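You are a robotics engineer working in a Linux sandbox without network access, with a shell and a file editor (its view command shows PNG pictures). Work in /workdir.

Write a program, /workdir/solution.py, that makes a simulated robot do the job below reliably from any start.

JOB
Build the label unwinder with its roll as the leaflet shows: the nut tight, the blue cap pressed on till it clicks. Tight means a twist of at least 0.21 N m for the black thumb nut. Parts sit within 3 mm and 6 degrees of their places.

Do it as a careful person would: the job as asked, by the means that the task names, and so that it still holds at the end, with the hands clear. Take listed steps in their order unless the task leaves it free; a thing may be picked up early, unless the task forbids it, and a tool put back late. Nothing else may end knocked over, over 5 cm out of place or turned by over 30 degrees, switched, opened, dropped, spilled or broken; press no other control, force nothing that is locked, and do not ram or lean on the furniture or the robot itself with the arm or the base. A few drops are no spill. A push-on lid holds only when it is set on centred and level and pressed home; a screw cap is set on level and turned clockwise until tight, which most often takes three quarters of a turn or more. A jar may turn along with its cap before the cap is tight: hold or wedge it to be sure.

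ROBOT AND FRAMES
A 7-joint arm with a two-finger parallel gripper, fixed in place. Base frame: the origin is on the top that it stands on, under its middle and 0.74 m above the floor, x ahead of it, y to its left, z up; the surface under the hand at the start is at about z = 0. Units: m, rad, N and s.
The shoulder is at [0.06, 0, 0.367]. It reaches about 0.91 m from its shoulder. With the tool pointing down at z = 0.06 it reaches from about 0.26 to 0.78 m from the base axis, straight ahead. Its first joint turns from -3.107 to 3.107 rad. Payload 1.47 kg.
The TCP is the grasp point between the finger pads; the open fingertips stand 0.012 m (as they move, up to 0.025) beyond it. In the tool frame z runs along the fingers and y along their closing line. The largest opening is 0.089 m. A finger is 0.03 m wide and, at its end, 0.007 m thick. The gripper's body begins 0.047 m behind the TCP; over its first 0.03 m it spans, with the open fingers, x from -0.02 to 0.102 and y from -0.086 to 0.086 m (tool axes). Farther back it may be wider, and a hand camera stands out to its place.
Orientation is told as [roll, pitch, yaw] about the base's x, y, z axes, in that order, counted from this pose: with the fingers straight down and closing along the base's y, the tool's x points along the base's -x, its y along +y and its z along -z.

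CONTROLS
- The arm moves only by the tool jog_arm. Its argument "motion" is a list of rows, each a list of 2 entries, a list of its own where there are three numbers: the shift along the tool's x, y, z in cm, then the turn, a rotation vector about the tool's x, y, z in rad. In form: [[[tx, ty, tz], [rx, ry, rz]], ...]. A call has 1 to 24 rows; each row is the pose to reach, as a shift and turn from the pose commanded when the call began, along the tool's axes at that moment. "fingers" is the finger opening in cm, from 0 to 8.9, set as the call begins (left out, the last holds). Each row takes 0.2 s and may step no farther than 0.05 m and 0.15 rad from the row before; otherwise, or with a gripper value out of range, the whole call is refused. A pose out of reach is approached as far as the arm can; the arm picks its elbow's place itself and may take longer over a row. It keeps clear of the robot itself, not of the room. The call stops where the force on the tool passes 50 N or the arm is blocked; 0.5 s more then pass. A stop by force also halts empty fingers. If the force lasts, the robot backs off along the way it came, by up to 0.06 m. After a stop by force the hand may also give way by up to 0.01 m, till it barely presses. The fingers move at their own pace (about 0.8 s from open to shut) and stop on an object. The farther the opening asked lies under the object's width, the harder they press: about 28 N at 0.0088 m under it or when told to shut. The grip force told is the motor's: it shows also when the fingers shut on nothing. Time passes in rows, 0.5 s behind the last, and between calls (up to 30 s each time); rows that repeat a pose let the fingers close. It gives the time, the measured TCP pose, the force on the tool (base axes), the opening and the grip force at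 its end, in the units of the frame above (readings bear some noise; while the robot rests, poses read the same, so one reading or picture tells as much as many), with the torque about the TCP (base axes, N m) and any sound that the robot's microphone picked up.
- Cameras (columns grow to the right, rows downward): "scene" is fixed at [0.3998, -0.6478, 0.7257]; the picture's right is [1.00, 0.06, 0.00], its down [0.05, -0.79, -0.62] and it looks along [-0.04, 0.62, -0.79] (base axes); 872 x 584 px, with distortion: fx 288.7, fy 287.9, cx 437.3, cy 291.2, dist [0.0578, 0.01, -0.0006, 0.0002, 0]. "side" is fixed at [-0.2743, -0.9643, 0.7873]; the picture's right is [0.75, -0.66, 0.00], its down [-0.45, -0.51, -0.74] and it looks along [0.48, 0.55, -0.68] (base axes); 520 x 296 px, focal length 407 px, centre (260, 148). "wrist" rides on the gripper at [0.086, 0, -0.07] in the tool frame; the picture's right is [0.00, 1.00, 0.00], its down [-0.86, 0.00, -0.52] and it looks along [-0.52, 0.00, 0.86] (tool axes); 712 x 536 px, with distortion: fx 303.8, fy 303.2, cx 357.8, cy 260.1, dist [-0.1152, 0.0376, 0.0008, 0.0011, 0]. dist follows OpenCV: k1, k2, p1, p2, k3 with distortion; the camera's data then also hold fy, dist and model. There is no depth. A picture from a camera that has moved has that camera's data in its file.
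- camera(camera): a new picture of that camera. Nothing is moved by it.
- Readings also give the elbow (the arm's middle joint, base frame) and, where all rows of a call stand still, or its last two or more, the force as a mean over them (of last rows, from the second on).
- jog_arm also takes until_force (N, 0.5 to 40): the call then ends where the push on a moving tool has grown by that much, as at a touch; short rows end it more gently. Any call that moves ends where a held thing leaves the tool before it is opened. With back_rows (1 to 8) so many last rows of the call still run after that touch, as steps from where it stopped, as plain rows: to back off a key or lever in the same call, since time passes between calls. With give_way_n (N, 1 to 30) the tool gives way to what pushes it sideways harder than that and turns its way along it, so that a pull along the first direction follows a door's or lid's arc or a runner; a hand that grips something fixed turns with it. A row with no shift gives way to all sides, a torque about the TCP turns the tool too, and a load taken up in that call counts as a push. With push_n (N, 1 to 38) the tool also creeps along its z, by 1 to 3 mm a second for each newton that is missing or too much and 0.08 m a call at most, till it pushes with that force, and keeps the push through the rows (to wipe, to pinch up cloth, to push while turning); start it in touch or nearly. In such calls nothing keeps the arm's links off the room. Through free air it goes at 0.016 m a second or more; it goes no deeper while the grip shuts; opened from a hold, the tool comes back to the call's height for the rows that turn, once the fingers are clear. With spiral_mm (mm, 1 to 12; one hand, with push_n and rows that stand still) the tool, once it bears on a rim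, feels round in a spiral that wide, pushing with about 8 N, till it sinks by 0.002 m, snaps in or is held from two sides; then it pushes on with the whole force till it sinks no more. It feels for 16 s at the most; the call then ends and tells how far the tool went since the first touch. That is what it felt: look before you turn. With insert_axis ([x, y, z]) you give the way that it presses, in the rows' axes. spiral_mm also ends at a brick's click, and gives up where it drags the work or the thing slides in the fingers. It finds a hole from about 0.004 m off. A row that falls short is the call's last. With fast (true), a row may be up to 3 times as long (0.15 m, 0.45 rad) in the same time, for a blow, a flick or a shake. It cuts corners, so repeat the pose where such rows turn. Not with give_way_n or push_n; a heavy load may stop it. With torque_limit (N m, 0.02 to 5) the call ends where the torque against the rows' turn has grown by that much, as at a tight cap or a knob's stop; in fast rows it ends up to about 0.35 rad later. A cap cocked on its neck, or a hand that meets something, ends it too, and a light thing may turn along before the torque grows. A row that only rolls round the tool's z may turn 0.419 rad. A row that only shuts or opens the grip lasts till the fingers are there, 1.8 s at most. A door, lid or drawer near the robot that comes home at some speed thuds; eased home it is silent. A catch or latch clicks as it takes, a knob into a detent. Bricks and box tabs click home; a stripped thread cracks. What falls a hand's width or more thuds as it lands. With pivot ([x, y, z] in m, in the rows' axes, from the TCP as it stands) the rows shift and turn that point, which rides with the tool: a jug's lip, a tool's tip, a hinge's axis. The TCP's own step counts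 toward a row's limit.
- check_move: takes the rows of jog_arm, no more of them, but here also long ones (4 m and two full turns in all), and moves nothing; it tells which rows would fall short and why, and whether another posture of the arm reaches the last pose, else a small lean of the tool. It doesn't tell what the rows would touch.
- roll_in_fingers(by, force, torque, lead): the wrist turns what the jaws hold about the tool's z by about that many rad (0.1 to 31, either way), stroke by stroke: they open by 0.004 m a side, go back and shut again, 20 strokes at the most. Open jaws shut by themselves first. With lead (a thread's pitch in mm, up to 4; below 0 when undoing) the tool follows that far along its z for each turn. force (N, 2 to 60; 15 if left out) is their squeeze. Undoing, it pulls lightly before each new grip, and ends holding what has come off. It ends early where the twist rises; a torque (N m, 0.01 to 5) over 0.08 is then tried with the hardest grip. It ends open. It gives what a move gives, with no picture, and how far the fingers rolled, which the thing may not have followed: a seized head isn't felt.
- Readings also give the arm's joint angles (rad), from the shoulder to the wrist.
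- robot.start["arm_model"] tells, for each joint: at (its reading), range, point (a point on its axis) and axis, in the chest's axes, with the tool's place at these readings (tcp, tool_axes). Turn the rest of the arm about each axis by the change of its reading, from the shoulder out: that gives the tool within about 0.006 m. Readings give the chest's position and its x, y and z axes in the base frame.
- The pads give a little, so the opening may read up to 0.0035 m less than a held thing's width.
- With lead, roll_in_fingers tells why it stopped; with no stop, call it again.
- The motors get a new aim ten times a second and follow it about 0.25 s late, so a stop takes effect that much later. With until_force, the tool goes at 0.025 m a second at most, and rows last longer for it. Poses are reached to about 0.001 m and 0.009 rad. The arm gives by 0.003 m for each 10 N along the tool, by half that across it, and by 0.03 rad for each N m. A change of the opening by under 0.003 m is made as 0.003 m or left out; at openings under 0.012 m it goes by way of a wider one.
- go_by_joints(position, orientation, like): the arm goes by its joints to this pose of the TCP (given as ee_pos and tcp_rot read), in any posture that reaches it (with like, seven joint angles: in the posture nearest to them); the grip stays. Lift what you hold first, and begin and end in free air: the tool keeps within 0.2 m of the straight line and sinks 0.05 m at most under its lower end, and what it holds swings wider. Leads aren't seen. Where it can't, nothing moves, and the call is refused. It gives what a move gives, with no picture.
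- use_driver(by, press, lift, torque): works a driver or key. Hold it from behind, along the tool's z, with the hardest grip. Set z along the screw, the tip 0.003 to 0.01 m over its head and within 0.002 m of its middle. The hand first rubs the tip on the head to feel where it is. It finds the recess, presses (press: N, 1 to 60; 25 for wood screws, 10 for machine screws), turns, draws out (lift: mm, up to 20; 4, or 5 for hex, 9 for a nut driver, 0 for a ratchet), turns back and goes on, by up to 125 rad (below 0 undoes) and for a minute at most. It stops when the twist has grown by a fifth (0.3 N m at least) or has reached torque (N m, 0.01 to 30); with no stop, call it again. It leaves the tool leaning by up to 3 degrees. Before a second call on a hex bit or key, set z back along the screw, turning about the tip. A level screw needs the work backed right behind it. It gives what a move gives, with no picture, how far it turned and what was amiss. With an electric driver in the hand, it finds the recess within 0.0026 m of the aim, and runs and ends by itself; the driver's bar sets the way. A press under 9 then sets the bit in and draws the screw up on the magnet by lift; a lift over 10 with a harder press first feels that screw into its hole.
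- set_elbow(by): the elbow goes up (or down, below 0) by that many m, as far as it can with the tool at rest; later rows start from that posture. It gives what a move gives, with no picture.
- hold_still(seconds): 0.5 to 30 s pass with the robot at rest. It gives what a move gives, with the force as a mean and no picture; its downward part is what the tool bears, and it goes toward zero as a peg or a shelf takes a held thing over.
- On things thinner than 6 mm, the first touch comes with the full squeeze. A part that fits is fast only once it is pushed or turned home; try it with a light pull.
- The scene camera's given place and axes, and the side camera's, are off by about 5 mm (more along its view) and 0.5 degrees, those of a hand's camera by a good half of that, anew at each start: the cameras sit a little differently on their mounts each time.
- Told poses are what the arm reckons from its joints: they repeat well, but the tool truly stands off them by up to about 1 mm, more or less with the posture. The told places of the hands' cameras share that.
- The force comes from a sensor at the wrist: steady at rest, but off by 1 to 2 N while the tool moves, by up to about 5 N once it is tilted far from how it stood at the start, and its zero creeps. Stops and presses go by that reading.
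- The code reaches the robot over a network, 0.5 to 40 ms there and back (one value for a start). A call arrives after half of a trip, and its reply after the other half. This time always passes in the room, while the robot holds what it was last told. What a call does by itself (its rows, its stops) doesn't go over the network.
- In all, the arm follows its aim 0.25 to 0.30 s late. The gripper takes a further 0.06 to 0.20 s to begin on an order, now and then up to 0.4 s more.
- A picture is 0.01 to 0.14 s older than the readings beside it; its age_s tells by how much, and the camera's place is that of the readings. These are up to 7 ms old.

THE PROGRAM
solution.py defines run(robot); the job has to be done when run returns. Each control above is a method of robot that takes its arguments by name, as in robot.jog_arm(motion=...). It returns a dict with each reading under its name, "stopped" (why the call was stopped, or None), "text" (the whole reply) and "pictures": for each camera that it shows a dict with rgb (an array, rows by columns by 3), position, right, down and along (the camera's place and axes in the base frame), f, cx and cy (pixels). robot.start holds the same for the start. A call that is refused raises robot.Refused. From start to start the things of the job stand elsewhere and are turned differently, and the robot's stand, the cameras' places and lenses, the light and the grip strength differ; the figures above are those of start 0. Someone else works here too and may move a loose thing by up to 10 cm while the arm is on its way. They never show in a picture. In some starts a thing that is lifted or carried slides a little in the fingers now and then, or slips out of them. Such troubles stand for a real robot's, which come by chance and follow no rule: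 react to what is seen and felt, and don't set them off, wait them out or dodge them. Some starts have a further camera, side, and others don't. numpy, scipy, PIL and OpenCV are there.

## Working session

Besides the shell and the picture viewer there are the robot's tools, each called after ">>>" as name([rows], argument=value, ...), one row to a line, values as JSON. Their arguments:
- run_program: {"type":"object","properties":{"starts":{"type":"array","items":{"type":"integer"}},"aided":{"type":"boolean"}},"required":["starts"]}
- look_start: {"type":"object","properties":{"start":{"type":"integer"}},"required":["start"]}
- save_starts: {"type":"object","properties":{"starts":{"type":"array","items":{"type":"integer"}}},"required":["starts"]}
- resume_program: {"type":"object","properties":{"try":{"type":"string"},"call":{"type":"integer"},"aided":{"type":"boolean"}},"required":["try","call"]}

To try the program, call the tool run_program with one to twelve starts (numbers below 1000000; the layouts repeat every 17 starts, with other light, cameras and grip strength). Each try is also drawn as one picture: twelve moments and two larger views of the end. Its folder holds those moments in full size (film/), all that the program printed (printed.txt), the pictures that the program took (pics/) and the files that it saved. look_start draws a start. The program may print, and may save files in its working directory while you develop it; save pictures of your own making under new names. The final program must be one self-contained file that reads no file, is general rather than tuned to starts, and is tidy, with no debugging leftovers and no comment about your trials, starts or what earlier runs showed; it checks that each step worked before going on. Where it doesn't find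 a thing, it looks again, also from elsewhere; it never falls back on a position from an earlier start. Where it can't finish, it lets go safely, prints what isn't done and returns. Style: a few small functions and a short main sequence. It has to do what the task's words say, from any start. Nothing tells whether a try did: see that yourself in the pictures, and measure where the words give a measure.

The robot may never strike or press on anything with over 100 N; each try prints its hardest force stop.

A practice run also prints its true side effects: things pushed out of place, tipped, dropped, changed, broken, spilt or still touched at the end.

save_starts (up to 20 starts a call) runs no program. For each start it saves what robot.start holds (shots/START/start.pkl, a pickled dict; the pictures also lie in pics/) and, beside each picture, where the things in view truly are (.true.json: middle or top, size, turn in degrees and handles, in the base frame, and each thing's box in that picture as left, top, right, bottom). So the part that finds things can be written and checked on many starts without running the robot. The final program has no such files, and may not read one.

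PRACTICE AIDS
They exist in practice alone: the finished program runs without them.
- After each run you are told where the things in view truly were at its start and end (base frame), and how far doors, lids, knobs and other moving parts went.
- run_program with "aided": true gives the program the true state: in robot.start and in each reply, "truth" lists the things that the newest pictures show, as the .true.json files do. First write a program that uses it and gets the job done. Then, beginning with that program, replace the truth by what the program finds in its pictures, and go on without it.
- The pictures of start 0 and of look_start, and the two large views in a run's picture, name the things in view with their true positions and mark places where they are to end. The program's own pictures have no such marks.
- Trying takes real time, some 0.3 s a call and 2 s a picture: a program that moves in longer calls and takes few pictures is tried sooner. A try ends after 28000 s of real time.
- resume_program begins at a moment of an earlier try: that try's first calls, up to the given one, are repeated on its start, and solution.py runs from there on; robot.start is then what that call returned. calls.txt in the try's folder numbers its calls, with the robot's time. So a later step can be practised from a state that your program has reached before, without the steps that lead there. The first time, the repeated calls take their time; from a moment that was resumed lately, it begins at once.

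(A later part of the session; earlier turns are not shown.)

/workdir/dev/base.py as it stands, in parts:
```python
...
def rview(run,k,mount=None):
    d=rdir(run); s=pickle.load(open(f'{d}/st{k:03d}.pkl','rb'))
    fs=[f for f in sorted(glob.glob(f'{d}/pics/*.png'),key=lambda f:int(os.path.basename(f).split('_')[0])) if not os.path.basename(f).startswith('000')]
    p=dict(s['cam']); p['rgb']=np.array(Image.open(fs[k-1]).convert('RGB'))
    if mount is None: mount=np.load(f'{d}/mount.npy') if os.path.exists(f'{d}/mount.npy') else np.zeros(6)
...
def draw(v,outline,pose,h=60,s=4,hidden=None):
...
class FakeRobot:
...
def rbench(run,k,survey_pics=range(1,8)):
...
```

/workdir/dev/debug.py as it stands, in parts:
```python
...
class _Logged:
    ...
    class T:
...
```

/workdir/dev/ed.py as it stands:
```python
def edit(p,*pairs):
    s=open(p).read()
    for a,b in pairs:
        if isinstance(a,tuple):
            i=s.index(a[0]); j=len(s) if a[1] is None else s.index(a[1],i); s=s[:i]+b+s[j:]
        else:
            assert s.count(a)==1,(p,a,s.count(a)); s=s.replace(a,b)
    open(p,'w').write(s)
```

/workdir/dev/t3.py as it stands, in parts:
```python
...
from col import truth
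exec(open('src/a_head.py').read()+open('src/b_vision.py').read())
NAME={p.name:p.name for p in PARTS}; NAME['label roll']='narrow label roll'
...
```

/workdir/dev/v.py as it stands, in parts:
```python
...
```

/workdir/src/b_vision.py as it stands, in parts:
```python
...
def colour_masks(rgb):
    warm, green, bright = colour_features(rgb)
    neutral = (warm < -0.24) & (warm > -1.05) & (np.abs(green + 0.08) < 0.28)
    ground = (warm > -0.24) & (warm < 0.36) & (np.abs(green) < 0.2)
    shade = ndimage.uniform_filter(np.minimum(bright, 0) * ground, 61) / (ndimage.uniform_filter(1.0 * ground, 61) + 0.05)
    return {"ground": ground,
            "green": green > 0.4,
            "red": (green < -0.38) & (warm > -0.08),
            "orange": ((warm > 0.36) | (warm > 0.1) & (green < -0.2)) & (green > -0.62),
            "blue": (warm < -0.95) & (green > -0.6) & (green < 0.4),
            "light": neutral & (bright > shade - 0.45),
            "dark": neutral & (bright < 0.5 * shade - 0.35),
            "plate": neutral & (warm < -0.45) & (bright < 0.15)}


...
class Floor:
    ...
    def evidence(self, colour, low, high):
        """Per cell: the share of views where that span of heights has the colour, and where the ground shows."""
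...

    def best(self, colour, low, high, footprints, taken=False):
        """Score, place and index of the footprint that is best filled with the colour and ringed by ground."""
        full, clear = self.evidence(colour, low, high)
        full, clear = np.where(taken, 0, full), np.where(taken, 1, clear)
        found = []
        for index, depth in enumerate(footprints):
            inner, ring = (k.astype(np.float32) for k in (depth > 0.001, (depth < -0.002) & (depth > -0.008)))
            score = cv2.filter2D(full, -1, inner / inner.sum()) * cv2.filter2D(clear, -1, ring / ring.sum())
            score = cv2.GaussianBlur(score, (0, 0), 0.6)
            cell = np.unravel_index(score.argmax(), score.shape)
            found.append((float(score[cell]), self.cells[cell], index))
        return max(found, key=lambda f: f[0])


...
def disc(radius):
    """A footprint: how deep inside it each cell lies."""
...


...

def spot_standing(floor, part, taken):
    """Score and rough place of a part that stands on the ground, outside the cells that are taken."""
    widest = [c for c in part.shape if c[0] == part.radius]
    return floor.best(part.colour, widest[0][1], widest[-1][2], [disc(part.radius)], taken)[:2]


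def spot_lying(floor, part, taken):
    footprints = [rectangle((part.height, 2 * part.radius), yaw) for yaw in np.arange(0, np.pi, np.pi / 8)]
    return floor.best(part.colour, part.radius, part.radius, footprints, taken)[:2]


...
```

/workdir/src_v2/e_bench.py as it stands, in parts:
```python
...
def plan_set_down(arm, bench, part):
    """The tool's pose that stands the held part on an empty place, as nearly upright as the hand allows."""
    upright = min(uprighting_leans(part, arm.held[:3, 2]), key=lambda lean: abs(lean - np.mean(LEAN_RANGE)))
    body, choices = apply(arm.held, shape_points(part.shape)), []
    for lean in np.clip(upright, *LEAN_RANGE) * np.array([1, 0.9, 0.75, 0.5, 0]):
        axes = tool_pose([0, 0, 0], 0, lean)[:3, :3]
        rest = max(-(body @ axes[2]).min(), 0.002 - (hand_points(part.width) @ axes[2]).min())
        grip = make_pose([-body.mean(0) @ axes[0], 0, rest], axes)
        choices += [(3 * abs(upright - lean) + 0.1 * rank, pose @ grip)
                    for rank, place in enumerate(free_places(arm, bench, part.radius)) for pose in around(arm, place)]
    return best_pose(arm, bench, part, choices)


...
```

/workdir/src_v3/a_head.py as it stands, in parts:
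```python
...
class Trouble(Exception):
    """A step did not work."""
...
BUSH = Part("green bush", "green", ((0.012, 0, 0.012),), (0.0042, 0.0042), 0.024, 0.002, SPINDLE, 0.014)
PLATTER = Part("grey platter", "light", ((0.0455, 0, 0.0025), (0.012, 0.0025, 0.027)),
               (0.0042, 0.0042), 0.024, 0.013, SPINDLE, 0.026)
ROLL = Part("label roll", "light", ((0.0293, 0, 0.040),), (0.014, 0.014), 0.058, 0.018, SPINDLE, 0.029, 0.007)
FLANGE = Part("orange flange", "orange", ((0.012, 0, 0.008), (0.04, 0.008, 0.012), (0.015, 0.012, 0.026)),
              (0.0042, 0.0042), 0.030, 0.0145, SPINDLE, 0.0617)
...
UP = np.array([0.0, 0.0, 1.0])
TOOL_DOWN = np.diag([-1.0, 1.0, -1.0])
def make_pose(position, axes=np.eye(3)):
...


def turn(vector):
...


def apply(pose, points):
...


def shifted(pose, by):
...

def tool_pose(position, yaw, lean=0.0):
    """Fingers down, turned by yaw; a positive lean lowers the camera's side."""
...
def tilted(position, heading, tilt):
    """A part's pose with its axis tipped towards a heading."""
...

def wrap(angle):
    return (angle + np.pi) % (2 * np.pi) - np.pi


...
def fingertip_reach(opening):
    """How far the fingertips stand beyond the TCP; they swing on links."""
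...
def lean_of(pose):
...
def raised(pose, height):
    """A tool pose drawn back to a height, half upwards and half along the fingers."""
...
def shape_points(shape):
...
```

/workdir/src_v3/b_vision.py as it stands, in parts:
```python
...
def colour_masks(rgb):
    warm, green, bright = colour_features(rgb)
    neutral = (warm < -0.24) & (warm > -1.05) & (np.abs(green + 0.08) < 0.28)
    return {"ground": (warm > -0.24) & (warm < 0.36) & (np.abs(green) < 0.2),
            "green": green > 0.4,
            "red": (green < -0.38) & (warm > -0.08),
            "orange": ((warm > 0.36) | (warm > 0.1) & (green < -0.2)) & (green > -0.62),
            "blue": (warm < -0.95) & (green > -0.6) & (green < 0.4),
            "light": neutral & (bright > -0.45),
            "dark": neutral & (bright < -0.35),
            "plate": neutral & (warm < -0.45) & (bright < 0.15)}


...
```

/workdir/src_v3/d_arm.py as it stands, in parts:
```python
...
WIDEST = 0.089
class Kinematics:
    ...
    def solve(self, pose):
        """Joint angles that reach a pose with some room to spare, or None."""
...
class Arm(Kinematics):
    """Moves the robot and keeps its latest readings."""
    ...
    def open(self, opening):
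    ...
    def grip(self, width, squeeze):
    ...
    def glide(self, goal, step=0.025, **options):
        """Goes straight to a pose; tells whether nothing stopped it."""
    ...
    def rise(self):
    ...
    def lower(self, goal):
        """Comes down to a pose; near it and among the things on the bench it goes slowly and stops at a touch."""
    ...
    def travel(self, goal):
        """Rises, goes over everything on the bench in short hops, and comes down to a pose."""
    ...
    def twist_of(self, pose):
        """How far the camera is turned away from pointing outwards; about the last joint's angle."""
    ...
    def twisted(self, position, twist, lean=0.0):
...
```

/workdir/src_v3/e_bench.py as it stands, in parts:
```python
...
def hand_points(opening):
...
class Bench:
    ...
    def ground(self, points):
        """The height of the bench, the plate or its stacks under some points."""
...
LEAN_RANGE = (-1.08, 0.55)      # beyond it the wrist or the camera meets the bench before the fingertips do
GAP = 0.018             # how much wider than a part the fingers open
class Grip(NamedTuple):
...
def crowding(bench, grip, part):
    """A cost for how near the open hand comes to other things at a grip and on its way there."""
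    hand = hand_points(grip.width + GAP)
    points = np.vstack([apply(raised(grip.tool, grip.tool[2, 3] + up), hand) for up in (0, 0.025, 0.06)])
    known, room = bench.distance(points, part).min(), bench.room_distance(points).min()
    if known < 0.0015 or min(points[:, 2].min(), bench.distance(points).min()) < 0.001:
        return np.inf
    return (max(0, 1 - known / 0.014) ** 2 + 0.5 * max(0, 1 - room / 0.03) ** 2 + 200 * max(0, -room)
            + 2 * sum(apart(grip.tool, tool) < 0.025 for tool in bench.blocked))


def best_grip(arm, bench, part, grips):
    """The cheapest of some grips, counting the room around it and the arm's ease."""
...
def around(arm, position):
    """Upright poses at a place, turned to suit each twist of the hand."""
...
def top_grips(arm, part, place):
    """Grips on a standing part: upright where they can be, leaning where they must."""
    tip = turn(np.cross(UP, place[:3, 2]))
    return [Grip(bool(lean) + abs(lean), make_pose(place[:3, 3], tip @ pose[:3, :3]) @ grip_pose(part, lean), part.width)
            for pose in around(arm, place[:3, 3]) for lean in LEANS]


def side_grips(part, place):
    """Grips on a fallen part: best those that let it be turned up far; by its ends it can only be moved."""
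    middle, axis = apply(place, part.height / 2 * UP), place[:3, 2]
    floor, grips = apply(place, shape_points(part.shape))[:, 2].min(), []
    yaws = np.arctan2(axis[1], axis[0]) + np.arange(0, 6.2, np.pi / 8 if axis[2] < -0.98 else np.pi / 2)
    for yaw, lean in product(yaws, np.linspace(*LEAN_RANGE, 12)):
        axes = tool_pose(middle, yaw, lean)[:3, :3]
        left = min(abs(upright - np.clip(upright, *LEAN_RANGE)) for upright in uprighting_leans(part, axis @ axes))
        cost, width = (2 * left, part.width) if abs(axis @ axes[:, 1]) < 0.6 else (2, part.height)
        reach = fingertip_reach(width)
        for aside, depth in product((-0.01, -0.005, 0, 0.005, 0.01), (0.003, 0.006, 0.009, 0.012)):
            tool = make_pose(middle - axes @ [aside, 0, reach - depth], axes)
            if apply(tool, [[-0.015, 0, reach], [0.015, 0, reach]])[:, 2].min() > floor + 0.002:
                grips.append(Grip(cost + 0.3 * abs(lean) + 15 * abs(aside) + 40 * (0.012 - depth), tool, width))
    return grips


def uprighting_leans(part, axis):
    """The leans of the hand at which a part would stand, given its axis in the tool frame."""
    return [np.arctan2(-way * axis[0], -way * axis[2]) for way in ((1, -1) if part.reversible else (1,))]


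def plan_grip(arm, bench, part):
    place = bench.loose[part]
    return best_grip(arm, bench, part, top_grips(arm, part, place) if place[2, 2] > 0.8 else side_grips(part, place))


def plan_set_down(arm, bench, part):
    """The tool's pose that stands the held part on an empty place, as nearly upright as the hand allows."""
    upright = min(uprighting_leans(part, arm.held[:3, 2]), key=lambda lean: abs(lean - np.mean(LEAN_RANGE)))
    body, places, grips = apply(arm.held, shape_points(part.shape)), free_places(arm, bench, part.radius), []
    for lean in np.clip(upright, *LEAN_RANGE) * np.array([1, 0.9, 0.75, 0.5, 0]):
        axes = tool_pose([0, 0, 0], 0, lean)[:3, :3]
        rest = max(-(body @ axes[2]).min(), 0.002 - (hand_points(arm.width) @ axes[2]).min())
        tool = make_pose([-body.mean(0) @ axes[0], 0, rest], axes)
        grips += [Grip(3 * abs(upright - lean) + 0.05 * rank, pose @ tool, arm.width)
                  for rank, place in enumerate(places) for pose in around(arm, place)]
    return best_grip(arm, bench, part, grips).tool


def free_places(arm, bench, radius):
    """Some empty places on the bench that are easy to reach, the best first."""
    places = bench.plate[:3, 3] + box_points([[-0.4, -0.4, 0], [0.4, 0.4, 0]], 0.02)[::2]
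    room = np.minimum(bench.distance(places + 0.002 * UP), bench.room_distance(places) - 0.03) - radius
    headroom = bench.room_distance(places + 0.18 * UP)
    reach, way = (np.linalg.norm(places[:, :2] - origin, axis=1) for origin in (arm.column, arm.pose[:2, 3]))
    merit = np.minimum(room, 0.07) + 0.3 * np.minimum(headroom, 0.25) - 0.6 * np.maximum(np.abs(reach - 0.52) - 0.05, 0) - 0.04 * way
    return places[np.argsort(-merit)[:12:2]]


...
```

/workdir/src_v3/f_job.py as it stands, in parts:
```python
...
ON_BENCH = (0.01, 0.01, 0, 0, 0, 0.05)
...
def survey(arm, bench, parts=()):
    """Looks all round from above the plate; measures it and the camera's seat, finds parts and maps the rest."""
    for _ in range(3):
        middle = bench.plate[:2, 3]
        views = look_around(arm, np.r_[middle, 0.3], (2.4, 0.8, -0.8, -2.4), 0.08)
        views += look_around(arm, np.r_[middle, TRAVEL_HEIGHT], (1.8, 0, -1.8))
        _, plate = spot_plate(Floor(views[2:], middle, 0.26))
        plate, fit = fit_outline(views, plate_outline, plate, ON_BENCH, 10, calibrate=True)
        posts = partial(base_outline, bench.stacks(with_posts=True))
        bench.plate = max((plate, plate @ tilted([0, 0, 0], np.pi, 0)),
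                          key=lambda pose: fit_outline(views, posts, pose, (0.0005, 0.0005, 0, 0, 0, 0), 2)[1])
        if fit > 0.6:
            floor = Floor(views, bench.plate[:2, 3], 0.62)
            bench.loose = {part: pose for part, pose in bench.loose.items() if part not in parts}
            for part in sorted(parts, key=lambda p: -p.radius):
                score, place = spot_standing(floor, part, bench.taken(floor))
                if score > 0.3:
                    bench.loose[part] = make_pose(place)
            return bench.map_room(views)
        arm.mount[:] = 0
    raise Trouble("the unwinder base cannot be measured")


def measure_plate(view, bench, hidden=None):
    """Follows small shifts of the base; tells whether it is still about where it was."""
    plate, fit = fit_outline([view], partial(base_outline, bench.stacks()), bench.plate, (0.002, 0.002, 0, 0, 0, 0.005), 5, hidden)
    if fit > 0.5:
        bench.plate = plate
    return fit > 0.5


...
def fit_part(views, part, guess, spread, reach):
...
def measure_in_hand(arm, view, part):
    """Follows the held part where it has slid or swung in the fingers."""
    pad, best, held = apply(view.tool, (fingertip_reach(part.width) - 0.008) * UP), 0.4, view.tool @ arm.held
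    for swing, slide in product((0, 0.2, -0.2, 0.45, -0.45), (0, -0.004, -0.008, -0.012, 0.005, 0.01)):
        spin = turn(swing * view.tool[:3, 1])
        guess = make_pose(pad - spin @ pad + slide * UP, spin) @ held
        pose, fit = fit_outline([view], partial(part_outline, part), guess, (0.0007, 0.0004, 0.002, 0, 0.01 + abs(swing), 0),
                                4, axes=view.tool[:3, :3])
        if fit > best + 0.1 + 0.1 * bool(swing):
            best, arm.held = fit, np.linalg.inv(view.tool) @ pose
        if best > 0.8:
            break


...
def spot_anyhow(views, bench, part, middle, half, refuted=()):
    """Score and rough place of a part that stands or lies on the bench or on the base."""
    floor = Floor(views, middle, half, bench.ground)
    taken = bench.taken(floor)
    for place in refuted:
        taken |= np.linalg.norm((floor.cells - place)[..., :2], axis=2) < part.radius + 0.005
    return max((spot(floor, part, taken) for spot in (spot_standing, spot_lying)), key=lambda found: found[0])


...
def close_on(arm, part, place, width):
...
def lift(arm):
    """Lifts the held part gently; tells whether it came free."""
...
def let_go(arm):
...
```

```bash
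cd /workdir && cat > /tmp/e.py <<'E'
exec(open('dev/ed.py').read())
edit('src/b_vision.py',
("neutral & (bright < 0.5 * shade - 0.35)","neutral & (bright < -0.35)"),
('''    def best(self, colour, low, high, footprints, taken=False):
        """Score, place and index of the footprint that is best filled with the colour and ringed by ground."""
        full, clear = self.evidence(colour, low, high)
        full, clear = np.where(taken, 0, full), np.where(taken, 1, clear)
        found = []
''','''    def best(self, colour, low, high, footprints, taken=False, refuted=()):
        """Score, place and index of the footprint that is best filled with the colour and ringed by ground.

        Cells that are taken count as ground, and places near those that were refuted are left out.
        """
        full, clear = self.evidence(colour, low, high)
        full, clear = np.where(taken, 0, full), np.where(taken, 1, clear)
        untried = np.all([np.linalg.norm((self.cells - place)[..., :2], axis=2) > 0.025 for place in refuted], 0)
        found = []
'''),
("score = cv2.GaussianBlur(score, (0, 0), 0.6)","score = cv2.GaussianBlur(score, (0, 0), 0.6) * untried"),
('''def spot_standing(floor, part, taken):
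    """Score and rough place of a part that stands on the ground, outside the cells that are taken."""''',
'''def spot_standing(floor, part, taken, refuted=()):
    """Score and rough place of a part that stands on the ground."""'''),
("[disc(part.radius)], taken)[:2]","[disc(part.radius)], taken, refuted)[:2]"),
("def spot_lying(floor, part, taken):","def spot_lying(floor, part, taken, refuted=()):"),
("footprints, taken)[:2]","footprints, taken, refuted)[:2]"))
edit('src/f_job.py',
('''                score, place = spot_standing(floor, part, bench.taken(floor))
                if score > 0.3:
                    bench.loose[part] = make_pose(place)
''','''                find_standing(floor, bench, part)
'''),
('''def measure_plate(view''','''def find_standing(floor, bench, part):
    """Notes a part at the likeliest place where its outline fits, if there is one."""
    taken, refuted = bench.taken(floor), []
    for _ in range(5):
        _, place = spot_standing(floor, part, taken, refuted)
        pose, fit = fit_part(floor.views, part, make_pose(place), ON_BENCH, 4)
        if fit > 0.52:
            bench.loose[part] = pose
            return
        refuted.append(place)


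def measure_plate(view'''),
('''    taken = bench.taken(floor)
    for place in refuted:
        taken |= np.linalg.norm((floor.cells - place)[..., :2], axis=2) < part.radius + 0.005
    return max((spot(floor, part, taken) for spot in (spot_standing, spot_lying)), key=lambda found: found[0])
''','''    taken = bench.taken(floor)
    return max((spot(floor, part, taken, refuted) for spot in (spot_standing, spot_lying)), key=lambda found: found[0])
'''),
("(fingertip_reach(part.width) - 0.008) * UP","(fingertip_reach(arm.width) - 0.008) * UP"))
edit('src/a_head.py',
('''def wrap(angle):''','''def tipping(axis):
    """The least turn that brings the vertical on to an axis."""
    return Rotation.align_vectors([axis], [UP])[0].as_matrix()


def wrap(angle):'''))
edit('src/e_bench.py',
("hand = hand_points(grip.width + GAP)","hand = hand_points(min(grip.width + GAP, WIDEST))"),
("    tip = turn(np.cross(UP, place[:3, 2]))\n","    tip = tipping(place[:3, 2])\n"),
(('def side_grips','def uprighting_leans'),'''def side_grips(part, place):
    """Grips on a fallen part: best those that let it be turned up far; by its ends it can only be moved."""
    radius, low, high = max(part.shape)
    across, level = (2 * radius, (low + high) / 2) if radius > part.width else (part.width, part.height / 2)
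    middle, axis = apply(place, level * UP), place[:3, 2]
    floor, grips = apply(place, shape_points(part.shape))[:, 2].min(), []
    yaws = np.arctan2(axis[1], axis[0]) + np.arange(0, 6.2, np.pi / 8 if axis[2] < -0.98 else np.pi / 2)
    for yaw, lean in product(yaws, np.linspace(*LEAN_RANGE, 12)):
        axes = tool_pose(middle, yaw, lean)[:3, :3]
        left = min(abs(upright - np.clip(upright, *LEAN_RANGE)) for upright in uprighting_leans(part, axis @ axes))
        cost, width = (2 * left, across) if abs(axis @ axes[:, 1]) < 0.6 else (5, part.height)
        reach = fingertip_reach(width)
        for aside, depth in product((-0.01, -0.005, 0, 0.005, 0.01), (0.003, 0.006, 0.009, 0.012)):
            tool = make_pose(middle - axes @ [aside, 0, reach - depth], axes)
            if apply(tool, [[-0.015, 0, reach], [0.015, 0, reach]])[:, 2].min() > floor + 0.002:
                grips.append(Grip(cost + 0.3 * abs(lean) + 15 * abs(aside) + 40 * (0.012 - depth), tool, width))
    return grips


'''),
(('def plan_grip','def free_places'),'''def plan_grip(arm, bench, part):
    place = bench.loose[part]
    grips = top_grips(arm, part, place) if place[2, 2] > 0.5 else []
    return best_grip(arm, bench, part, grips + (side_grips(part, place) if place[2, 2] < 0.9 else []))


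def plan_set_down(arm, bench, part):
    """The tool's pose that stands the held part on an empty place, as nearly upright as the hand allows."""
    upright = min(uprighting_leans(part, arm.held[:3, 2]), key=lambda lean: abs(lean - np.mean(LEAN_RANGE)))
    body, places, grips = apply(arm.held, shape_points(part.shape)), free_places(arm, bench, part.radius), []
    for lean in np.clip(upright, LEAN_RANGE[0] - 0.22, LEAN_RANGE[1] + 0.25) * np.r_[1:0.6:-0.06, 0.3, 0]:
        axes = tool_pose([0, 0, 0], 0, lean)[:3, :3]
        rest = -(body @ axes[2]).min()
        fall = max(0, 0.002 - (hand_points(arm.width) @ axes[2]).min() - rest)
        tool = make_pose([-body.mean(0) @ axes[0], 0, rest + fall], axes)
        grips += [Grip(3 * abs(upright - lean) + 40 * fall + 0.05 * rank, pose @ tool, arm.width)
                  for rank, place in enumerate(places) for pose in around(arm, place)]
    return best_grip(arm, bench, part, grips).tool


'''))
E
python3 /tmp/e.py; grep -n "turn(np.cross" src/*.py; python3 -c "import scipy; print(scipy.__version__)"; cat dev/drop.py
```

```text
src/f_job.py:269:    axes = turn(np.cross(axis, UP)) @ turn(heading * UP) @ TOOL_DOWN
1.16.1

# ---- deliberate drops
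_aim = aim_at_post; _dropped = set(); _rng = [None]
def aim_at_post(arm, bench, part):
    if _rng[0] is None: _rng[0] = np.random.default_rng(int(abs(bench.plate[0, 3]) * 1e6) + SEED)
    rng = _rng[0]
    if part in _dropped or part not in DROP: return _aim(arm, bench, part)
    _dropped.add(part)
    for _ in range(200):
        share = rng.choice([0.3, 0.5, 0.6, 0.7, 0.8, 0.9])
        xy = (1 - share) * arm.pose[:2, 3] + share * bench.on_post(part.post)[:2, 3]
        lean = 0 if part in (PLATTER, FLANGE) else rng.uniform(-1.1, -0.5)
        goal = arm.twisted(arm.within_reach(np.r_[xy, 0.19]), rng.choice([-1, 1]) * rng.uniform(0, 1.8), lean)
        if arm.solve(goal) is not None and arm.solve(shifted(goal, -0.12 * UP)) is not None and arm.polar(goal[:3, 3] - 0.2 * goal[:3, 2])[0] > 0.25: break
    arm.travel(goal)
    best = goal
    for z in np.arange(0.19, LOW - 0.001, -0.02):
        g = shifted(goal, (z - 0.19) * UP); pts = np.vstack([apply(g, hand_points(0.089)), apply(g, hand_points(arm.width)), apply(g @ arm.held, shape_points(part.shape))])
        if min(bench.distance(pts).min(), bench.room_distance(pts).min(), pts[:, 2].min()) < 0.01 or arm.solve(g) is None: break
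        best = g
    arm.glide(best)
    arm.open(0.089); arm.call('hold_still', seconds=1)
    print(f'DROP {part.name} lean {lean:.2f} at {arm.state["ee_pos"]}')
    raise Trouble('dropped')
```

```bash
cd /workdir && cat > /tmp/e.py <<'E'
exec(open('dev/ed.py').read())
edit('src/e_bench.py',
("        cost, width = (2 * left, across) if abs(axis @ axes[:, 1]) < 0.6 else (5, part.height)\n",
 "        skew = abs(axis @ axes[:, 1])\n        cost, width = (2 * left + 2 * skew, across) if skew < 0.6 else (2, part.height)\n"))
edit('src/f_job.py',("axes = turn(np.cross(axis, UP)) @ turn(heading * UP) @ TOOL_DOWN","axes = tipping(axis).T @ turn(heading * UP) @ TOOL_DOWN"))
E
python3 /tmp/e.py; cat > dev/flip.py <<'E'

# ---- deliberate flip of the flange
_fetch = fetch; _done = []
def fetch(arm, bench, part):
    if part is FLANGE and not _done:
        _done.append(1)
        place = bench.loose[part]; fake = place @ tilted([0, 0, 0.02], 0, np.pi)
        g = best_grip(arm, bench, part, side_grips(part, fake) if 1 else [])
        arm.travel(raised(g.tool, 0.2)); arm.open(0.089); arm.lower(g.tool); bench.loose.pop(part)
        close_on(arm, part, fake, g.width); lift(arm); arm.rise()
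        tool = plan_set_down(arm, bench, part)
        arm.travel(raised(tool, tool[2, 3] + 0.025)); arm.glide(shifted(tool, -0.001 * UP), step=0.002, until_force=4); let_go(arm)
        print('DROP flipped', lean_of(g.tool), lean_of(tool)); raise Trouble('flipped')
    return _fetch(arm, bench, part)
_mount = mount
def mount(arm, bench, part):
    if part in (BUSH, PLATTER, ROLL, FLANGE): _mount(arm, bench, part)
E
cat > /tmp/t.py <<'E'
exec(open('dev/base.py').read())
b,L,vs=rbench('021_start22',24)
arm=Arm(FakeRobot(22))
for place in (tilted([0.4476,-0.4019,0.026],0,np.pi), tilted([0.38,-0.55,0.026],0,np.pi)):
    b.loose[FLANGE]=place
    t=time.time(); g=plan_grip(arm,b,FLANGE); print(g.cost,g.width,lean_of(g.tool),arm.twist_of(g.tool),g.tool[:3,3],crowding(b,g,FLANGE),time.time()-t)
    arm.held=np.linalg.inv(g.tool)@b.loose.pop(FLANGE); arm.state=dict(arm.state,width=0.08,ee_pos=g.tool[:3,3])
    t=time.time(); T=plan_set_down(arm,b,FLANGE); P=T@arm.held; print(lean_of(T),arm.twist_of(T),T[:3,3],np.degrees(np.arccos(P[2,2])),apply(P,shape_points(FLANGE.shape))[:,2].min(),arm.solve(T),time.time()-t)
E
python3 /tmp/t.py
```

```text
3.5900943980886777 0.08 0.40181818181818185 1.958356146865265 [ 0.4548 -0.3989  0.0231] 0.11064351297436553 1.0101878643035889
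-1.066 1.5159883016866402 [ 0.1236 -0.5504  0.0329] 95.90021308925208 -6.938893903907228e-18 [-1.1081  1.0953  0.      1.474  -1.0553  1.2979  2.5731] 3.7753989696502686
3.3381853071795864 0.08 0.55 1.3225350197365415 [ 0.3847 -0.5453  0.0242] 0.022365591220092348 0.2107384204864502
-1.066 1.51599600752699 [ 0.1236 -0.5504  0.033 ] 87.41002030685898 6.938893903907228e-18 [-1.1081  1.0952  0.      1.4741 -1.0552  1.298   2.573 ] 3.8757128715515137
```

```bash
cd /workdir && sed -i 's/3 \* abs(upright - lean) + 40 \* fall + 0.05 \* rank/3 * abs(upright - lean) + 0.7 * fall \/ part.radius + 0.05 * rank/' src/e_bench.py && cat >> /tmp/t.py <<'E'
print(free_places(arm,b,0.04))
for tw in np.arange(-2.7,2.8,0.6):
    T2=arm.twisted(T[:3,3],tw,lean_of(T)); g=Grip(0,T2,0.08)
    print(round(tw,1),crowding(b,g,FLANGE),[None if q is None else q.round(1) for q in (arm.solve(raised(T2,z)) for z in (T2[2,3],0.125,0.2))])
E
python3 /tmp/t.py
```

```text
3.5900943980886777 0.08 0.40181818181818185 1.958356146865265 [ 0.4548 -0.3989  0.0231] 0.11064351297436553 1.0222504138946533
-1.066 1.5159883016866402 [ 0.1236 -0.5504  0.0329] 95.90021308925208 -6.938893903907228e-18 [-1.1081  1.0953  0.      1.474  -1.0553  1.2979  2.5731] 4.015894174575806
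3.3381853071795864 0.08 0.55 1.3225350197365415 [ 0.3847 -0.5453  0.0242] 0.022365591220092348 0.21216678619384766
-1.066 1.51599600752699 [ 0.1236 -0.5504  0.033 ] 87.41002030685898 6.938893903907228e-18 [-1.1081  1.0952  0.      1.4741 -1.0552  1.298   2.573 ] 3.9980058670043945
[[ 0.1148 -0.5519  0.    ]
 [ 0.1148 -0.5714  0.    ]
 [ 0.1148 -0.4934  0.    ]
 [ 0.0953 -0.5519  0.    ]
 [ 0.0953 -0.5714  0.    ]
 [ 0.0953 -0.4934  0.    ]]
-2.7 0.0 [None, None, None]
-2.1 0.0018007060292157882 [None, None, None]
-1.5 0.4073553046403821 [array([-1.8,  1.1,  0. ,  1.5,  1.1,  1.3, -2.6]), array([-1.9,  0.9,  0. ,  1.5,  1. ,  1.4, -2.5]), array([-2. ,  0.8,  0. ,  1.5,  0.9,  1.6, -2.4])]
-0.9 0.05557240509210306 [array([-1.7,  0.9,  0. ,  2. ,  1.8,  1. , -2.8]), array([-1.9,  0.6,  0. ,  2.2,  1.6,  1. , -2.7]), array([-2. ,  0.3,  0. ,  2.2,  1.4,  1.1, -2.5])]
-0.3 0.0 [None, array([-1.6,  0.4,  0. ,  2.5,  2.6,  0.8, -3. ]), array([-1.7,  0. ,  0. ,  2.6,  2.4,  0.7, -2.8])]
0.3 0.0 [None, array([-1.3,  0.4,  0. ,  2.5, -2.6,  0.8,  3. ]), array([-1.2,  0. ,  0. ,  2.6, -2.4,  0.7,  2.8])]
0.9 inf [array([-1.2,  0.9,  0. ,  2. , -1.8,  1. ,  2.8]), array([-1. ,  0.6,  0. ,  2.2, -1.6,  1. ,  2.7]), array([-0.9,  0.3,  0. ,  2.2, -1.4,  1.1,  2.5])]
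1.5 0.07182538777410959 [array([-1.1,  1.1,  0. ,  1.5, -1.1,  1.3,  2.6]), array([-1. ,  0.9,  0. ,  1.5, -1. ,  1.4,  2.5]), array([-0.9,  0.8,  0. ,  1.5, -0.9,  1.6,  2.4])]
2.1 inf [None, None, None]
2.7 0.0 [None, None, None]
```

```bash
cd /workdir && cat > /tmp/t2.py <<'E'
exec(open('dev/base.py').read())
arm=Arm(FakeRobot(22))
for lean in (-1.3,-1.08,0.8):
 for d in (0.35,0.42,0.52,0.6):
  for tw in (0,0.6,0.9,1.2,1.5,1.8,2.1,2.4):
    T2=arm.twisted(np.array([0.06,-d,0.04]),tw,lean)
    qs=[arm.solve(raised(T2,z)) for z in (T2[2,3],0.125,0.2)]
    if all(q is not None for q in qs) and (lean<0 or tw in (0,1.2)): print(lean,d,tw,qs[0].round(2),qs[2].round(2))
E
python3 /tmp/t2.py
```

```text
-1.3 0.35 1.5 [-0.98  0.91  0.    2.09 -1.02  1.38  3.01] [-0.72  0.58  0.    2.01 -0.76  1.7   2.75]
-1.3 0.35 1.8 [-1.06  0.98  0.    1.88 -0.79  1.49  2.94] [-0.87  0.76  0.    1.67 -0.64  1.88  2.72]
-1.3 0.35 2.1 [-1.15  1.07  0.    1.67 -0.6   1.63  2.91] [-1.01  0.96  0.    1.3  -0.54  2.08  2.72]
-1.3 0.35 2.4 [-1.26  1.15  0.    1.48 -0.43  1.77  2.93] [-1.16  1.21  0.    0.83 -0.45  2.33  2.73]
-1.3 0.42 1.2 [-1.03  0.9   0.    2.1  -1.36  1.33  3.  ] [-0.72  0.48  0.    2.19 -1.02  1.54  2.73]
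-1.3 0.42 1.5 [-1.06  0.99  0.    1.88 -1.08  1.43  2.89] [-0.82  0.69  0.    1.81 -0.86  1.72  2.65]
-1.3 0.42 1.8 [-1.12  1.09  0.    1.62 -0.84  1.58  2.82] [-0.93  0.93  0.    1.37 -0.73  1.95  2.6 ]
-1.3 0.52 0.9 [-1.16  0.93  0.    2.02 -1.78  1.26  2.95] [-0.85  0.41  0.    2.31 -1.42  1.34  2.71]
-1.3 0.52 1.2 [-1.13  1.02  0.    1.79 -1.42  1.34  2.81] [-0.87  0.64  0.    1.92 -1.15  1.52  2.59]
-1.3 0.52 1.5 [-1.14  1.15  0.    1.5  -1.13  1.49  2.68] [-0.92  0.91  0.    1.44 -0.97  1.76  2.48]
-1.3 0.6 0.6 [-1.31  0.96  0.    1.94 -2.21  1.15  2.94] [-1.06  0.35  0.    2.42 -1.91  1.15  2.77]
-1.3 0.6 0.9 [-1.23  1.04  0.    1.75 -1.79  1.2   2.79] [-0.97  0.55  0.    2.08 -1.5   1.3   2.61]
-1.3 0.6 1.2 [-1.2   1.17  0.    1.48 -1.43  1.34  2.63] [-0.96  0.8   0.    1.64 -1.21  1.52  2.46]
-1.3 0.6 1.5 [-1.19  1.37  0.    1.06 -1.16  1.56  2.47] [-0.99  1.17  0.    0.97 -1.05  1.83  2.28]
-1.08 0.35 1.5 [-1.06  0.74  0.    2.23 -1.06  1.16  2.97] [-0.82  0.37  0.    2.19 -0.76  1.48  2.7 ]
-1.08 0.35 1.8 [-1.12  0.81  0.    2.05 -0.8   1.26  2.92] [-0.94  0.54  0.    1.9  -0.61  1.64  2.71]
-1.08 0.35 2.1 [-1.2   0.89  0.    1.88 -0.59  1.39  2.91] [-1.07  0.7   0.    1.62 -0.48  1.8   2.75]
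-1.08 0.35 2.4 [-1.29  0.96  0.    1.72 -0.41  1.5   2.94] [-1.21  0.86  0.    1.35 -0.36  1.97  2.81]
-1.08 0.42 1.2 [-1.12  0.75  0.    2.21 -1.4   1.1   2.94] [-0.85  0.3   0.    2.31 -1.03  1.32  2.63]
-1.08 0.42 1.5 [-1.13  0.83  0.    2.02 -1.08  1.2   2.85] [-0.91  0.5   0.    1.99 -0.83  1.49  2.61]
-1.08 0.42 1.8 [-1.17  0.92  0.    1.8  -0.82  1.35  2.8 ] [-1.    0.7   0.    1.64 -0.67  1.7   2.61]
-1.08 0.42 2.1 [-1.24  1.03  0.    1.58 -0.61  1.51  2.8 ] [-1.11  0.92  0.    1.25 -0.54  1.92  2.63]
-1.08 0.52 0.6 [-1.32  0.75  0.    2.22 -2.21  0.97  2.98] [-1.12  0.1   0.    2.6  -1.82  0.91  2.66]
-1.08 0.52 0.9 [-1.25  0.81  0.    2.08 -1.77  1.01  2.85] [-1.01  0.29  0.    2.35 -1.4   1.1   2.56]
-1.08 0.52 1.2 [-1.21  0.89  0.    1.89 -1.39  1.11  2.73] [-0.98  0.49  0.    2.02 -1.11  1.3   2.5 ]
-1.08 0.52 1.5 [-1.2   1.    0.    1.65 -1.08  1.27  2.65] [-1.01  0.72  0.    1.62 -0.89  1.54  2.46]
-1.08 0.52 1.8 [-1.22  1.15  0.    1.34 -0.83  1.49  2.61] [-1.07  1.01  0.    1.1  -0.75  1.83  2.42]
-1.08 0.6 0.6 [-1.38  0.86  0.    1.94 -2.17  0.86  2.83] [-1.22  0.28  0.    2.35 -1.86  0.85  2.58]
-1.08 0.6 0.9 [-1.31  0.93  0.    1.8  -1.73  0.96  2.68] [-1.1   0.45  0.    2.1  -1.44  1.06  2.46]
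-1.08 0.6 1.2 [-1.26  1.04  0.    1.58 -1.36  1.12  2.55] [-1.06  0.67  0.    1.73 -1.13  1.3   2.37]
-1.08 0.6 1.5 [-1.24  1.2   0.    1.25 -1.06  1.35  2.46] [-1.07  0.96  0.    1.22 -0.93  1.6   2.3 ]
0.8 0.35 0 [-1.57  0.8   0.    1.86  0.    1.28 -0.  ] [-1.57  0.65  0.    1.55  0.    1.74  0.  ]
0.8 0.35 1.2 [-1.89  0.65  0.    2.18  0.71  1.02  0.28] [-2.04  0.35  0.    2.06  0.51  1.41  0.47]
0.8 0.42 0 [-1.57  0.97  0.    1.5   0.    1.46  0.  ] [-1.57  0.94  0.    1.05  0.    1.95  0.  ]
0.8 0.42 1.2 [-1.86  0.78  0.    1.93  0.69  1.11  0.39] [-1.99  0.53  0.    1.79  0.53  1.47  0.55]
0.8 0.52 1.2 [-1.82  1.01  0.    1.47  0.65  1.28  0.55] [-1.93  0.84  0.    1.27  0.56  1.62  0.69]
```

```bash
cd /workdir && cat > /tmp/e.py <<'E'
exec(open('dev/ed.py').read())
edit('src/e_bench.py',
("    return places[np.argsort(-merit)[:12:2]]\n",
"""    chosen = []
    for _ in range(6):
        chosen.append(places[merit.argmax()])
        merit[np.linalg.norm(places - chosen[-1], axis=1) < 0.05] = -np.inf
    return chosen
"""),("+ 0.05 * rank","+ 0.1 * rank"))
E
python3 /tmp/e.py; python3 /tmp/t.py | head -12; ./mk; cat dev/flip.py >> solution.py
```

```text
3.5900943980886777 0.08 0.40181818181818185 1.958356146865265 [ 0.4548 -0.3989  0.0231] 0.11064351297436553 1.0933799743652344
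-1.222 1.5139120464845686 [ 0.064  -0.5514  0.0336] 86.96207148521124 0.0017655268203799132 [-1.1717  1.1937  0.      1.3784 -1.1059  1.4496  2.603 ] 3.3382883071899414
3.3381853071795864 0.08 0.55 1.3225350197365415 [ 0.3847 -0.5453  0.0242] 0.022365591220092348 0.2309408187866211
-1.222 1.815088105810105 [ 0.0638 -0.4952  0.0336] 78.47187870281815 0.0022225405474816315 [-1.1722  1.2237  0.      1.3062 -0.8583  1.6115  2.6608] 2.978677272796631
[array([ 0.1148, -0.5519,  0.    ]), array([ 0.1148, -0.4934,  0.    ]), array([ 0.0563, -0.5519,  0.    ]), array([ 0.0563, -0.4934,  0.    ]), array([ 0.1539, -0.5909,  0.    ]), array([ 0.1148, -0.4348,  0.    ])]
-2.7 0.0 [None, None, None]
-2.1 18.42991571302862 [array([-1.9,  1.4,  0. ,  0.9,  0.7,  1.9, -2.6]), None, None]
-1.5 24.73265930506548 [array([-2. ,  1.1,  0. ,  1.6,  1.1,  1.4, -2.7]), array([-2.1,  0.9,  0. ,  1.7,  1. ,  1.5, -2.6]), array([-2.2,  0.8,  0. ,  1.6,  0.9,  1.7, -2.5])]
-0.9 14.744203844780257 [array([-2. ,  0.9,  0. ,  2.1,  1.8,  1.2, -3. ]), array([-2.1,  0.6,  0. ,  2.3,  1.6,  1.2, -2.9]), array([-2.3,  0.3,  0. ,  2.4,  1.4,  1.3, -2.7])]
-0.3 0.0 [None, None, array([-2. , -0.1,  0. ,  2.9,  2.3,  1. , -2.9])]
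0.3 0.0 [None, None, array([-1.1, -0.1,  0. ,  2.9, -2.3,  1. ,  2.9])]
0.9 0.4028607249240814 [array([-1.2,  0.9,  0. ,  2.1, -1.8,  1.2,  3. ]), array([-1. ,  0.6,  0. ,  2.3, -1.6,  1.2,  2.8]), array([-0.8,  0.3,  0. ,  2.4, -1.4,  1.3,  2.7])]
1429 solution.py
```

>>> run_program(starts=[22,24,29], aided=true)

```text
start 22: the program ran to its end; ended at 284 s after 168 calls; force stops 0; side effects: none; picture: runs/022_start22/film.png
truly, at the start (base frame, m): unwinder base middle [0.281, -0.386, 0.055], turned 92.0 degrees; green bush middle [0.255, -0.186, 0.006], turned -84.0 degrees; grey platter middle [0.404, -0.186, 0.014], turned -115.0 degrees; narrow label roll middle [0.41, -0.533, 0.02], turned -167.0 degrees; orange flange middle [0.415, -0.406, 0.013], turned -175.0 degrees; red brake ring middle [0.219, -0.236, 0.005], turned 22.0 degrees; guide spool middle [0.279, -0.58, 0.026], turned -117.0 degrees; black thumb nut middle [0.394, -0.314, 0.015], turned -179.0 degrees; blue end cap middle [0.212, -0.744, 0.009], turned 88.0 degrees; green bottle middle [0.27, -0.06, 0.044], turned 35.0 degrees; pink bottle middle [0.2, -0.06, 0.044], turned -40.0 degrees; purple bottle middle [0.34, 0.01, 0.044], turned 85.0 degrees; orange bottle middle [0.27, 0.01, 0.044], turned 10.0 degrees; green bottle middle [0.2, 0.01, 0.044], turned -65.0 degrees; unwinder leaflet middle [0.593, -0.392, 0.133], turned -89.0 degrees; pink bottle middle [0.34, 0.08, 0.044], turned 60.0 degrees
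truly, at the end (base frame, m): unwinder base middle [0.281, -0.386, 0.055], turned 92.0 degrees; green bush middle [0.282, -0.421, 0.02], turned -59.0 degrees; grey platter middle [0.282, -0.421, 0.04], turned -46.0 degrees; narrow label roll middle [0.282, -0.421, 0.05], turned -121.0 degrees; orange flange middle [0.281, -0.421, 0.075], turned -64.0 degrees; red brake ring middle [0.219, -0.236, 0.005], turned 22.0 degrees; guide spool middle [0.279, -0.58, 0.026], turned -117.0 degrees; black thumb nut middle [0.394, -0.314, 0.015], turned -179.0 degrees; blue end cap middle [0.212, -0.744, 0.009], turned 88.0 degrees; unwinder leaflet middle [0.593, -0.392, 0.133], turned -89.0 degrees; green bottle middle [0.27, -0.06, 0.044], turned 35.0 degrees
DROP flipped 0.55 -1.222
Trouble with the orange flange: flipped.
The unwinder is built.

start 24: the program ran to its end; ended at 318 s after 200 calls; force stops 0; side effects: none; picture: runs/022_start24/film.png
truly, at the start (base frame, m): unwinder base middle [0.41, 0.2, 0.055], turned 137.0 degrees; green bush middle [0.542, 0.111, 0.006], turned 7.0 degrees; grey platter middle [0.557, 0.298, 0.014], turned -161.0 degrees; narrow label roll middle [0.302, -0.004, 0.02], turned 97.0 degrees; orange flange middle [0.668, 0.215, 0.013], turned -27.0 degrees; red brake ring middle [0.456, -0.044, 0.005], turned 113.0 degrees; guide spool middle [0.531, 0.0, 0.026], turned 159.0 degrees; black thumb nut middle [0.476, -0.133, 0.015], turned 62.0 degrees; blue end cap middle [0.567, 0.062, 0.009], turned -51.0 degrees; unwinder leaflet middle [0.681, -0.162, 0.133], turned -132.0 degrees
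truly, at the end (base frame, m): unwinder base middle [0.41, 0.2, 0.055], turned 137.0 degrees; green bush middle [0.436, 0.176, 0.02], turned 70.0 degrees; grey platter middle [0.436, 0.176, 0.04], turned -115.0 degrees; narrow label roll middle [0.437, 0.176, 0.05], turned 141.0 degrees; orange flange middle [0.436, 0.176, 0.075], turned 121.0 degrees; red brake ring middle [0.456, -0.044, 0.005], turned 113.0 degrees; guide spool middle [0.531, 0.0, 0.026], turned 159.0 degrees; black thumb nut middle [0.476, -0.133, 0.015], turned 62.0 degrees; blue end cap middle [0.567, 0.062, 0.009], turned -51.0 degrees; pink bottle middle [0.665, 0.382, 0.044], turned -85.0 degrees; green bottle middle [0.714, 0.332, 0.044], turned -10.0 degrees
DROP flipped 0.55 -1.2999999999999998
Trouble with the orange flange: flipped.
Trouble with the orange flange: it is not where it was seen.
The unwinder is built.

start 29: the program ran to its end; ended at 357 s after 223 calls; force stops 0; side effects: none; picture: runs/022_start29/film.png
truly, at the start (base frame, m): unwinder base middle [0.26, 0.3, 0.055], turned -90.0 degrees; green bush middle [0.137, 0.277, 0.006], turned -61.0 degrees; grey platter middle [0.253, 0.508, 0.014], turned 169.0 degrees; narrow label roll middle [0.123, 0.35, 0.02], turned -148.0 degrees; orange flange middle [0.417, 0.216, 0.013], turned -113.0 degrees; red brake ring middle [0.427, 0.096, 0.005], turned 172.0 degrees; guide spool middle [0.325, 0.144, 0.026], turned 41.0 degrees; black thumb nut middle [0.228, 0.148, 0.015], turned -148.0 degrees; blue end cap middle [0.424, 0.376, 0.009], turned -149.0 degrees; pink bottle middle [0.2, 0.64, 0.044], turned -40.0 degrees; green bottle middle [0.27, 0.64, 0.044], turned 35.0 degrees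; green bottle middle [0.2, 0.71, 0.044], turned -65.0 degrees
truly, at the end (base frame, m): unwinder base middle [0.26, 0.3, 0.055], turned -90.0 degrees; green bush middle [0.26, 0.335, 0.02], turned -147.0 degrees; grey platter middle [0.26, 0.335, 0.04], turned 142.0 degrees; narrow label roll middle [0.259, 0.335, 0.05], turned 140.0 degrees; orange flange middle [0.26, 0.335, 0.075], turned 86.0 degrees; red brake ring middle [0.427, 0.096, 0.005], turned 172.0 degrees; guide spool middle [0.325, 0.144, 0.026], turned 41.0 degrees; black thumb nut middle [0.228, 0.148, 0.015], turned -148.0 degrees; blue end cap middle [0.424, 0.376, 0.009], turned -149.0 degrees; unwinder leaflet middle [0.595, 0.345, 0.133], turned -89.0 degrees; green bottle middle [0.27, 0.64, 0.044], turned 35.0 degrees; pink bottle middle [0.2, 0.64, 0.044], turned -40.0 degrees
Trouble with the grey platter: the fingers hold nothing.
DROP flipped 0.55 -1.2999999999999998
Trouble with the orange flange: flipped.
Trouble with the orange flange: the arm was stopped on its way.
The unwinder is built.
```

```bash
cd /workdir && grep -h "measure_anyhow\|^Trouble\|^DROP" runs/022_*/log.txt | cut -c1-200; grep -h -B2 -A1 "leant on\|arm was stopped" runs/022_start29/log.txt | cut -c1-400 | head -20; grep -B12 "not where it was seen" runs/022_start24/log.txt | cut -c1-200
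```

```text
DROP flipped 0.55 -1.222
Trouble with the orange flange: flipped.
 measure_anyhow orange flange [ 109.7 -507.    26. ] tilt 180.0 yaw -178.4 truth [([0.11, -0.507, 0.013], 180, 41.0)] mid [ 0.1097 -0.507   0.013 ] (1.6s)
 measure_anyhow orange flange [  86.1 -498.1    0. ] tilt 0.0 yaw 0.0 truth [([0.086, -0.498, 0.013], 0, -137.0)] mid [ 0.0861 -0.4981  0.013 ] (1.7s)
DROP flipped 0.55 -1.2999999999999998
Trouble with the orange flange: flipped.
 measure_anyhow orange flange [489.8 336.8  26. ] tilt 180.0 yaw -176.7 truth [([0.49, 0.337, 0.013], 180, -98.0)] mid [0.4898 0.3368 0.013 ] (1.6s)
Trouble with the orange flange: it is not where it was seen.
 measure_anyhow orange flange [489.6 336.7  26. ] tilt 180.0 yaw -174.1 truth [([0.49, 0.337, 0.013], 180, -98.0)] mid [0.4896 0.3367 0.013 ] (1.6s)
 measure_anyhow orange flange [495.  366.6   0. ] tilt 0.0 yaw 0.0 truth [([0.495, 0.367, 0.013], 0, 119.0)] mid [0.495  0.3666 0.013 ] (1.8s)
Trouble with the grey platter: the fingers hold nothing.
 measure_anyhow grey platter [256.6 504.8   0. ] tilt 0.0 yaw 0.0 truth [([0.257, 0.505, 0.014], 0, -174.0)] mid [0.2566 0.5048 0.0135] (1.9s)
DROP flipped 0.55 -1.2999999999999998
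Trouble with the orange flange: flipped.
 measure_anyhow orange flange [100.1 496.5  26. ] tilt 180.0 yaw -179.9 truth [([0.1, 0.496, 0.013], 180, -123.0)] mid [0.1001 0.4965 0.013 ] (1.6s)
Trouble with the orange flange: the arm was stopped on its way.
 measure_anyhow orange flange [248.3 558.4  26. ] tilt 180.0 yaw -179.2 truth [([0.249, 0.559, 0.013], 180, 143.0)] mid [0.2483 0.5584 0.013 ] (1.7s)
 measure_anyhow orange flange [ 99.1 494.9   0. ] tilt 0.0 yaw 0.0 truth [([0.099, 0.495, 0.013], 0, 164.0)] mid [0.0991 0.4949 0.013 ] (1.9s)
  #148 go_by {} t=242.0 p=[0.1818, 0.5144, 0.1997] r=[0.0, 0.99, -0.094] F=[0.2, -0.2, -0.5] Tz=-0.03 w=0.0784 g=27.7 q=[ 0.  -2.4]  
  #149 go_by {} t=243.3 p=[0.1889, 0.5234, 0.2011] r=[-0.021, 1.136, 0.012] F=[0.4, -0.3, -1.7] Tz=-0.03 w=0.0188 g=2.5 q=[-0.  -2.4] the held thing left the tool; the commanded pose is now the measured one ['heard: thud', 'stopped: the held thing left the tool; the commanded pose is now the measured one']
Trouble with the orange flange: the arm was stopped on its way.
  #150 jog_a {'motion': 2, 'until_force': 7} t=244.3 p=[0.1892, 0.5246, 0.2149] r=[-0.019, 1.136, 0.014] F=[0.5, -0.2, -0.4] Tz=-0.03 w=0.0136 g=0.1 q=[ 0.  -2.4]  
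  #118 go_by {} t=194.1 p=[0.4641, 0.3659, 0.2003] r=[-0.005, -0.274, -1.19] F=[0.0, -0.2, -0.4] Tz=0.02 w=0.0888 g=0.1 q=[ 0. -1.]  
  #119 go_by {} t=195.6 p=[0.4937, 0.367, 0.2001] r=[-0.005, -0.552, -1.901] F=[0.2, -0.2, -0.4] Tz=-0.01 w=0.0888 g=0.1 q=[ 0.  -0.4]  
  #120 jog_a {'motion': 1} t=196.4 p=[0.504, 0.3775, 0.2003] r=[-0.005, -0.55, -1.902] F=[-0.1, -0.2, -0.4] Tz=0.01 w=0.0888 g=0.0 q=[ 0.  -0.4]  
  #121 jog_a {'motion': 3, 'fingers': 8.9} t=197.5 p=[0.5039, 0.3771, 0.2] r=[-0.003, -0.55, -1.902] F=[0.1, 0.0, -0.3] Tz=0.0 w=0.0888 g=0.0 q=[ 0.  -0.4]  
  #122 pic 26 wrist
 fit_outline orange flange [489.5 336.8  26. ] tilt 180.0 yaw -176.7 d=[-0.3 -0.   0. ] q=1.00 (0.0s)
 fit_outline orange flange [489.5 336.8  26. ] tilt 180.0 yaw -176.7 d=[-0.3  0.   0. ] q=1.00 (0.0s)
  #123 jog_a {'motion': 4} t=198.8 p=[0.4965, 0.3568, 0.1251] r=[-0.005, -0.552, -1.903] F=[0.1, -0.4, -0.1] Tz=-0.01 w=0.0888 g=0.1 q=[ 0.  -0.4]  
  #124 jog_a {'motion': 13, 'until_force': 8} t=202.0 p=[0.4909, 0.3413, 0.064] r=[-0.005, -0.552, -1.903] F=[0.2, -0.1, -0.4] Tz=0.0 w=0.0888 g=0.0 q=[ 0.  -0.4]  
  #125 pic 27 wrist
 fit_outline orange flange [488.8 334.9  26. ] tilt 180.0 yaw -176.8 d=[-0.6 -1.9  0. ] q=0.31 (0.0s)
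 fit_outline orange flange [488.9 334.9  26. ] tilt 180.0 yaw -176.8 d=[-0.6 -1.9  0. ] q=0.30 (0.0s)
Trouble with the orange flange: it is not where it was seen.
```

```bash
cd /workdir && cat > /tmp/t.py <<'E'
exec(open('dev/base.py').read())
v=rview('022_start24',27)
P=tilted([0.4895,0.3368,0.026],0,np.pi)
draw(v,partial(part_outline,FLANGE),P,h=200,s=2).save('/tmp/a.png')
for r in (8,3): p,f=fit_part([v],FLANGE,P,ON_BENCH,r); print(p[:3,3],f)
print(v.truth and [t for t in v.truth if 'flange' in t['name']])
E
python3 /tmp/t.py
```

```text
[0.4888 0.3349 0.026 ] 0.3135593220338983
[0.4888 0.3349 0.026 ] 0.3135593220338983
[{'name': 'orange flange', 'centre': [0.49, 0.337, 0.013], 'size': [0.08, 0.08, 0.026], 'yaw': -98.0, 'tilt': 180, 'foot_top_z': [0.0, 0.026]}]
```

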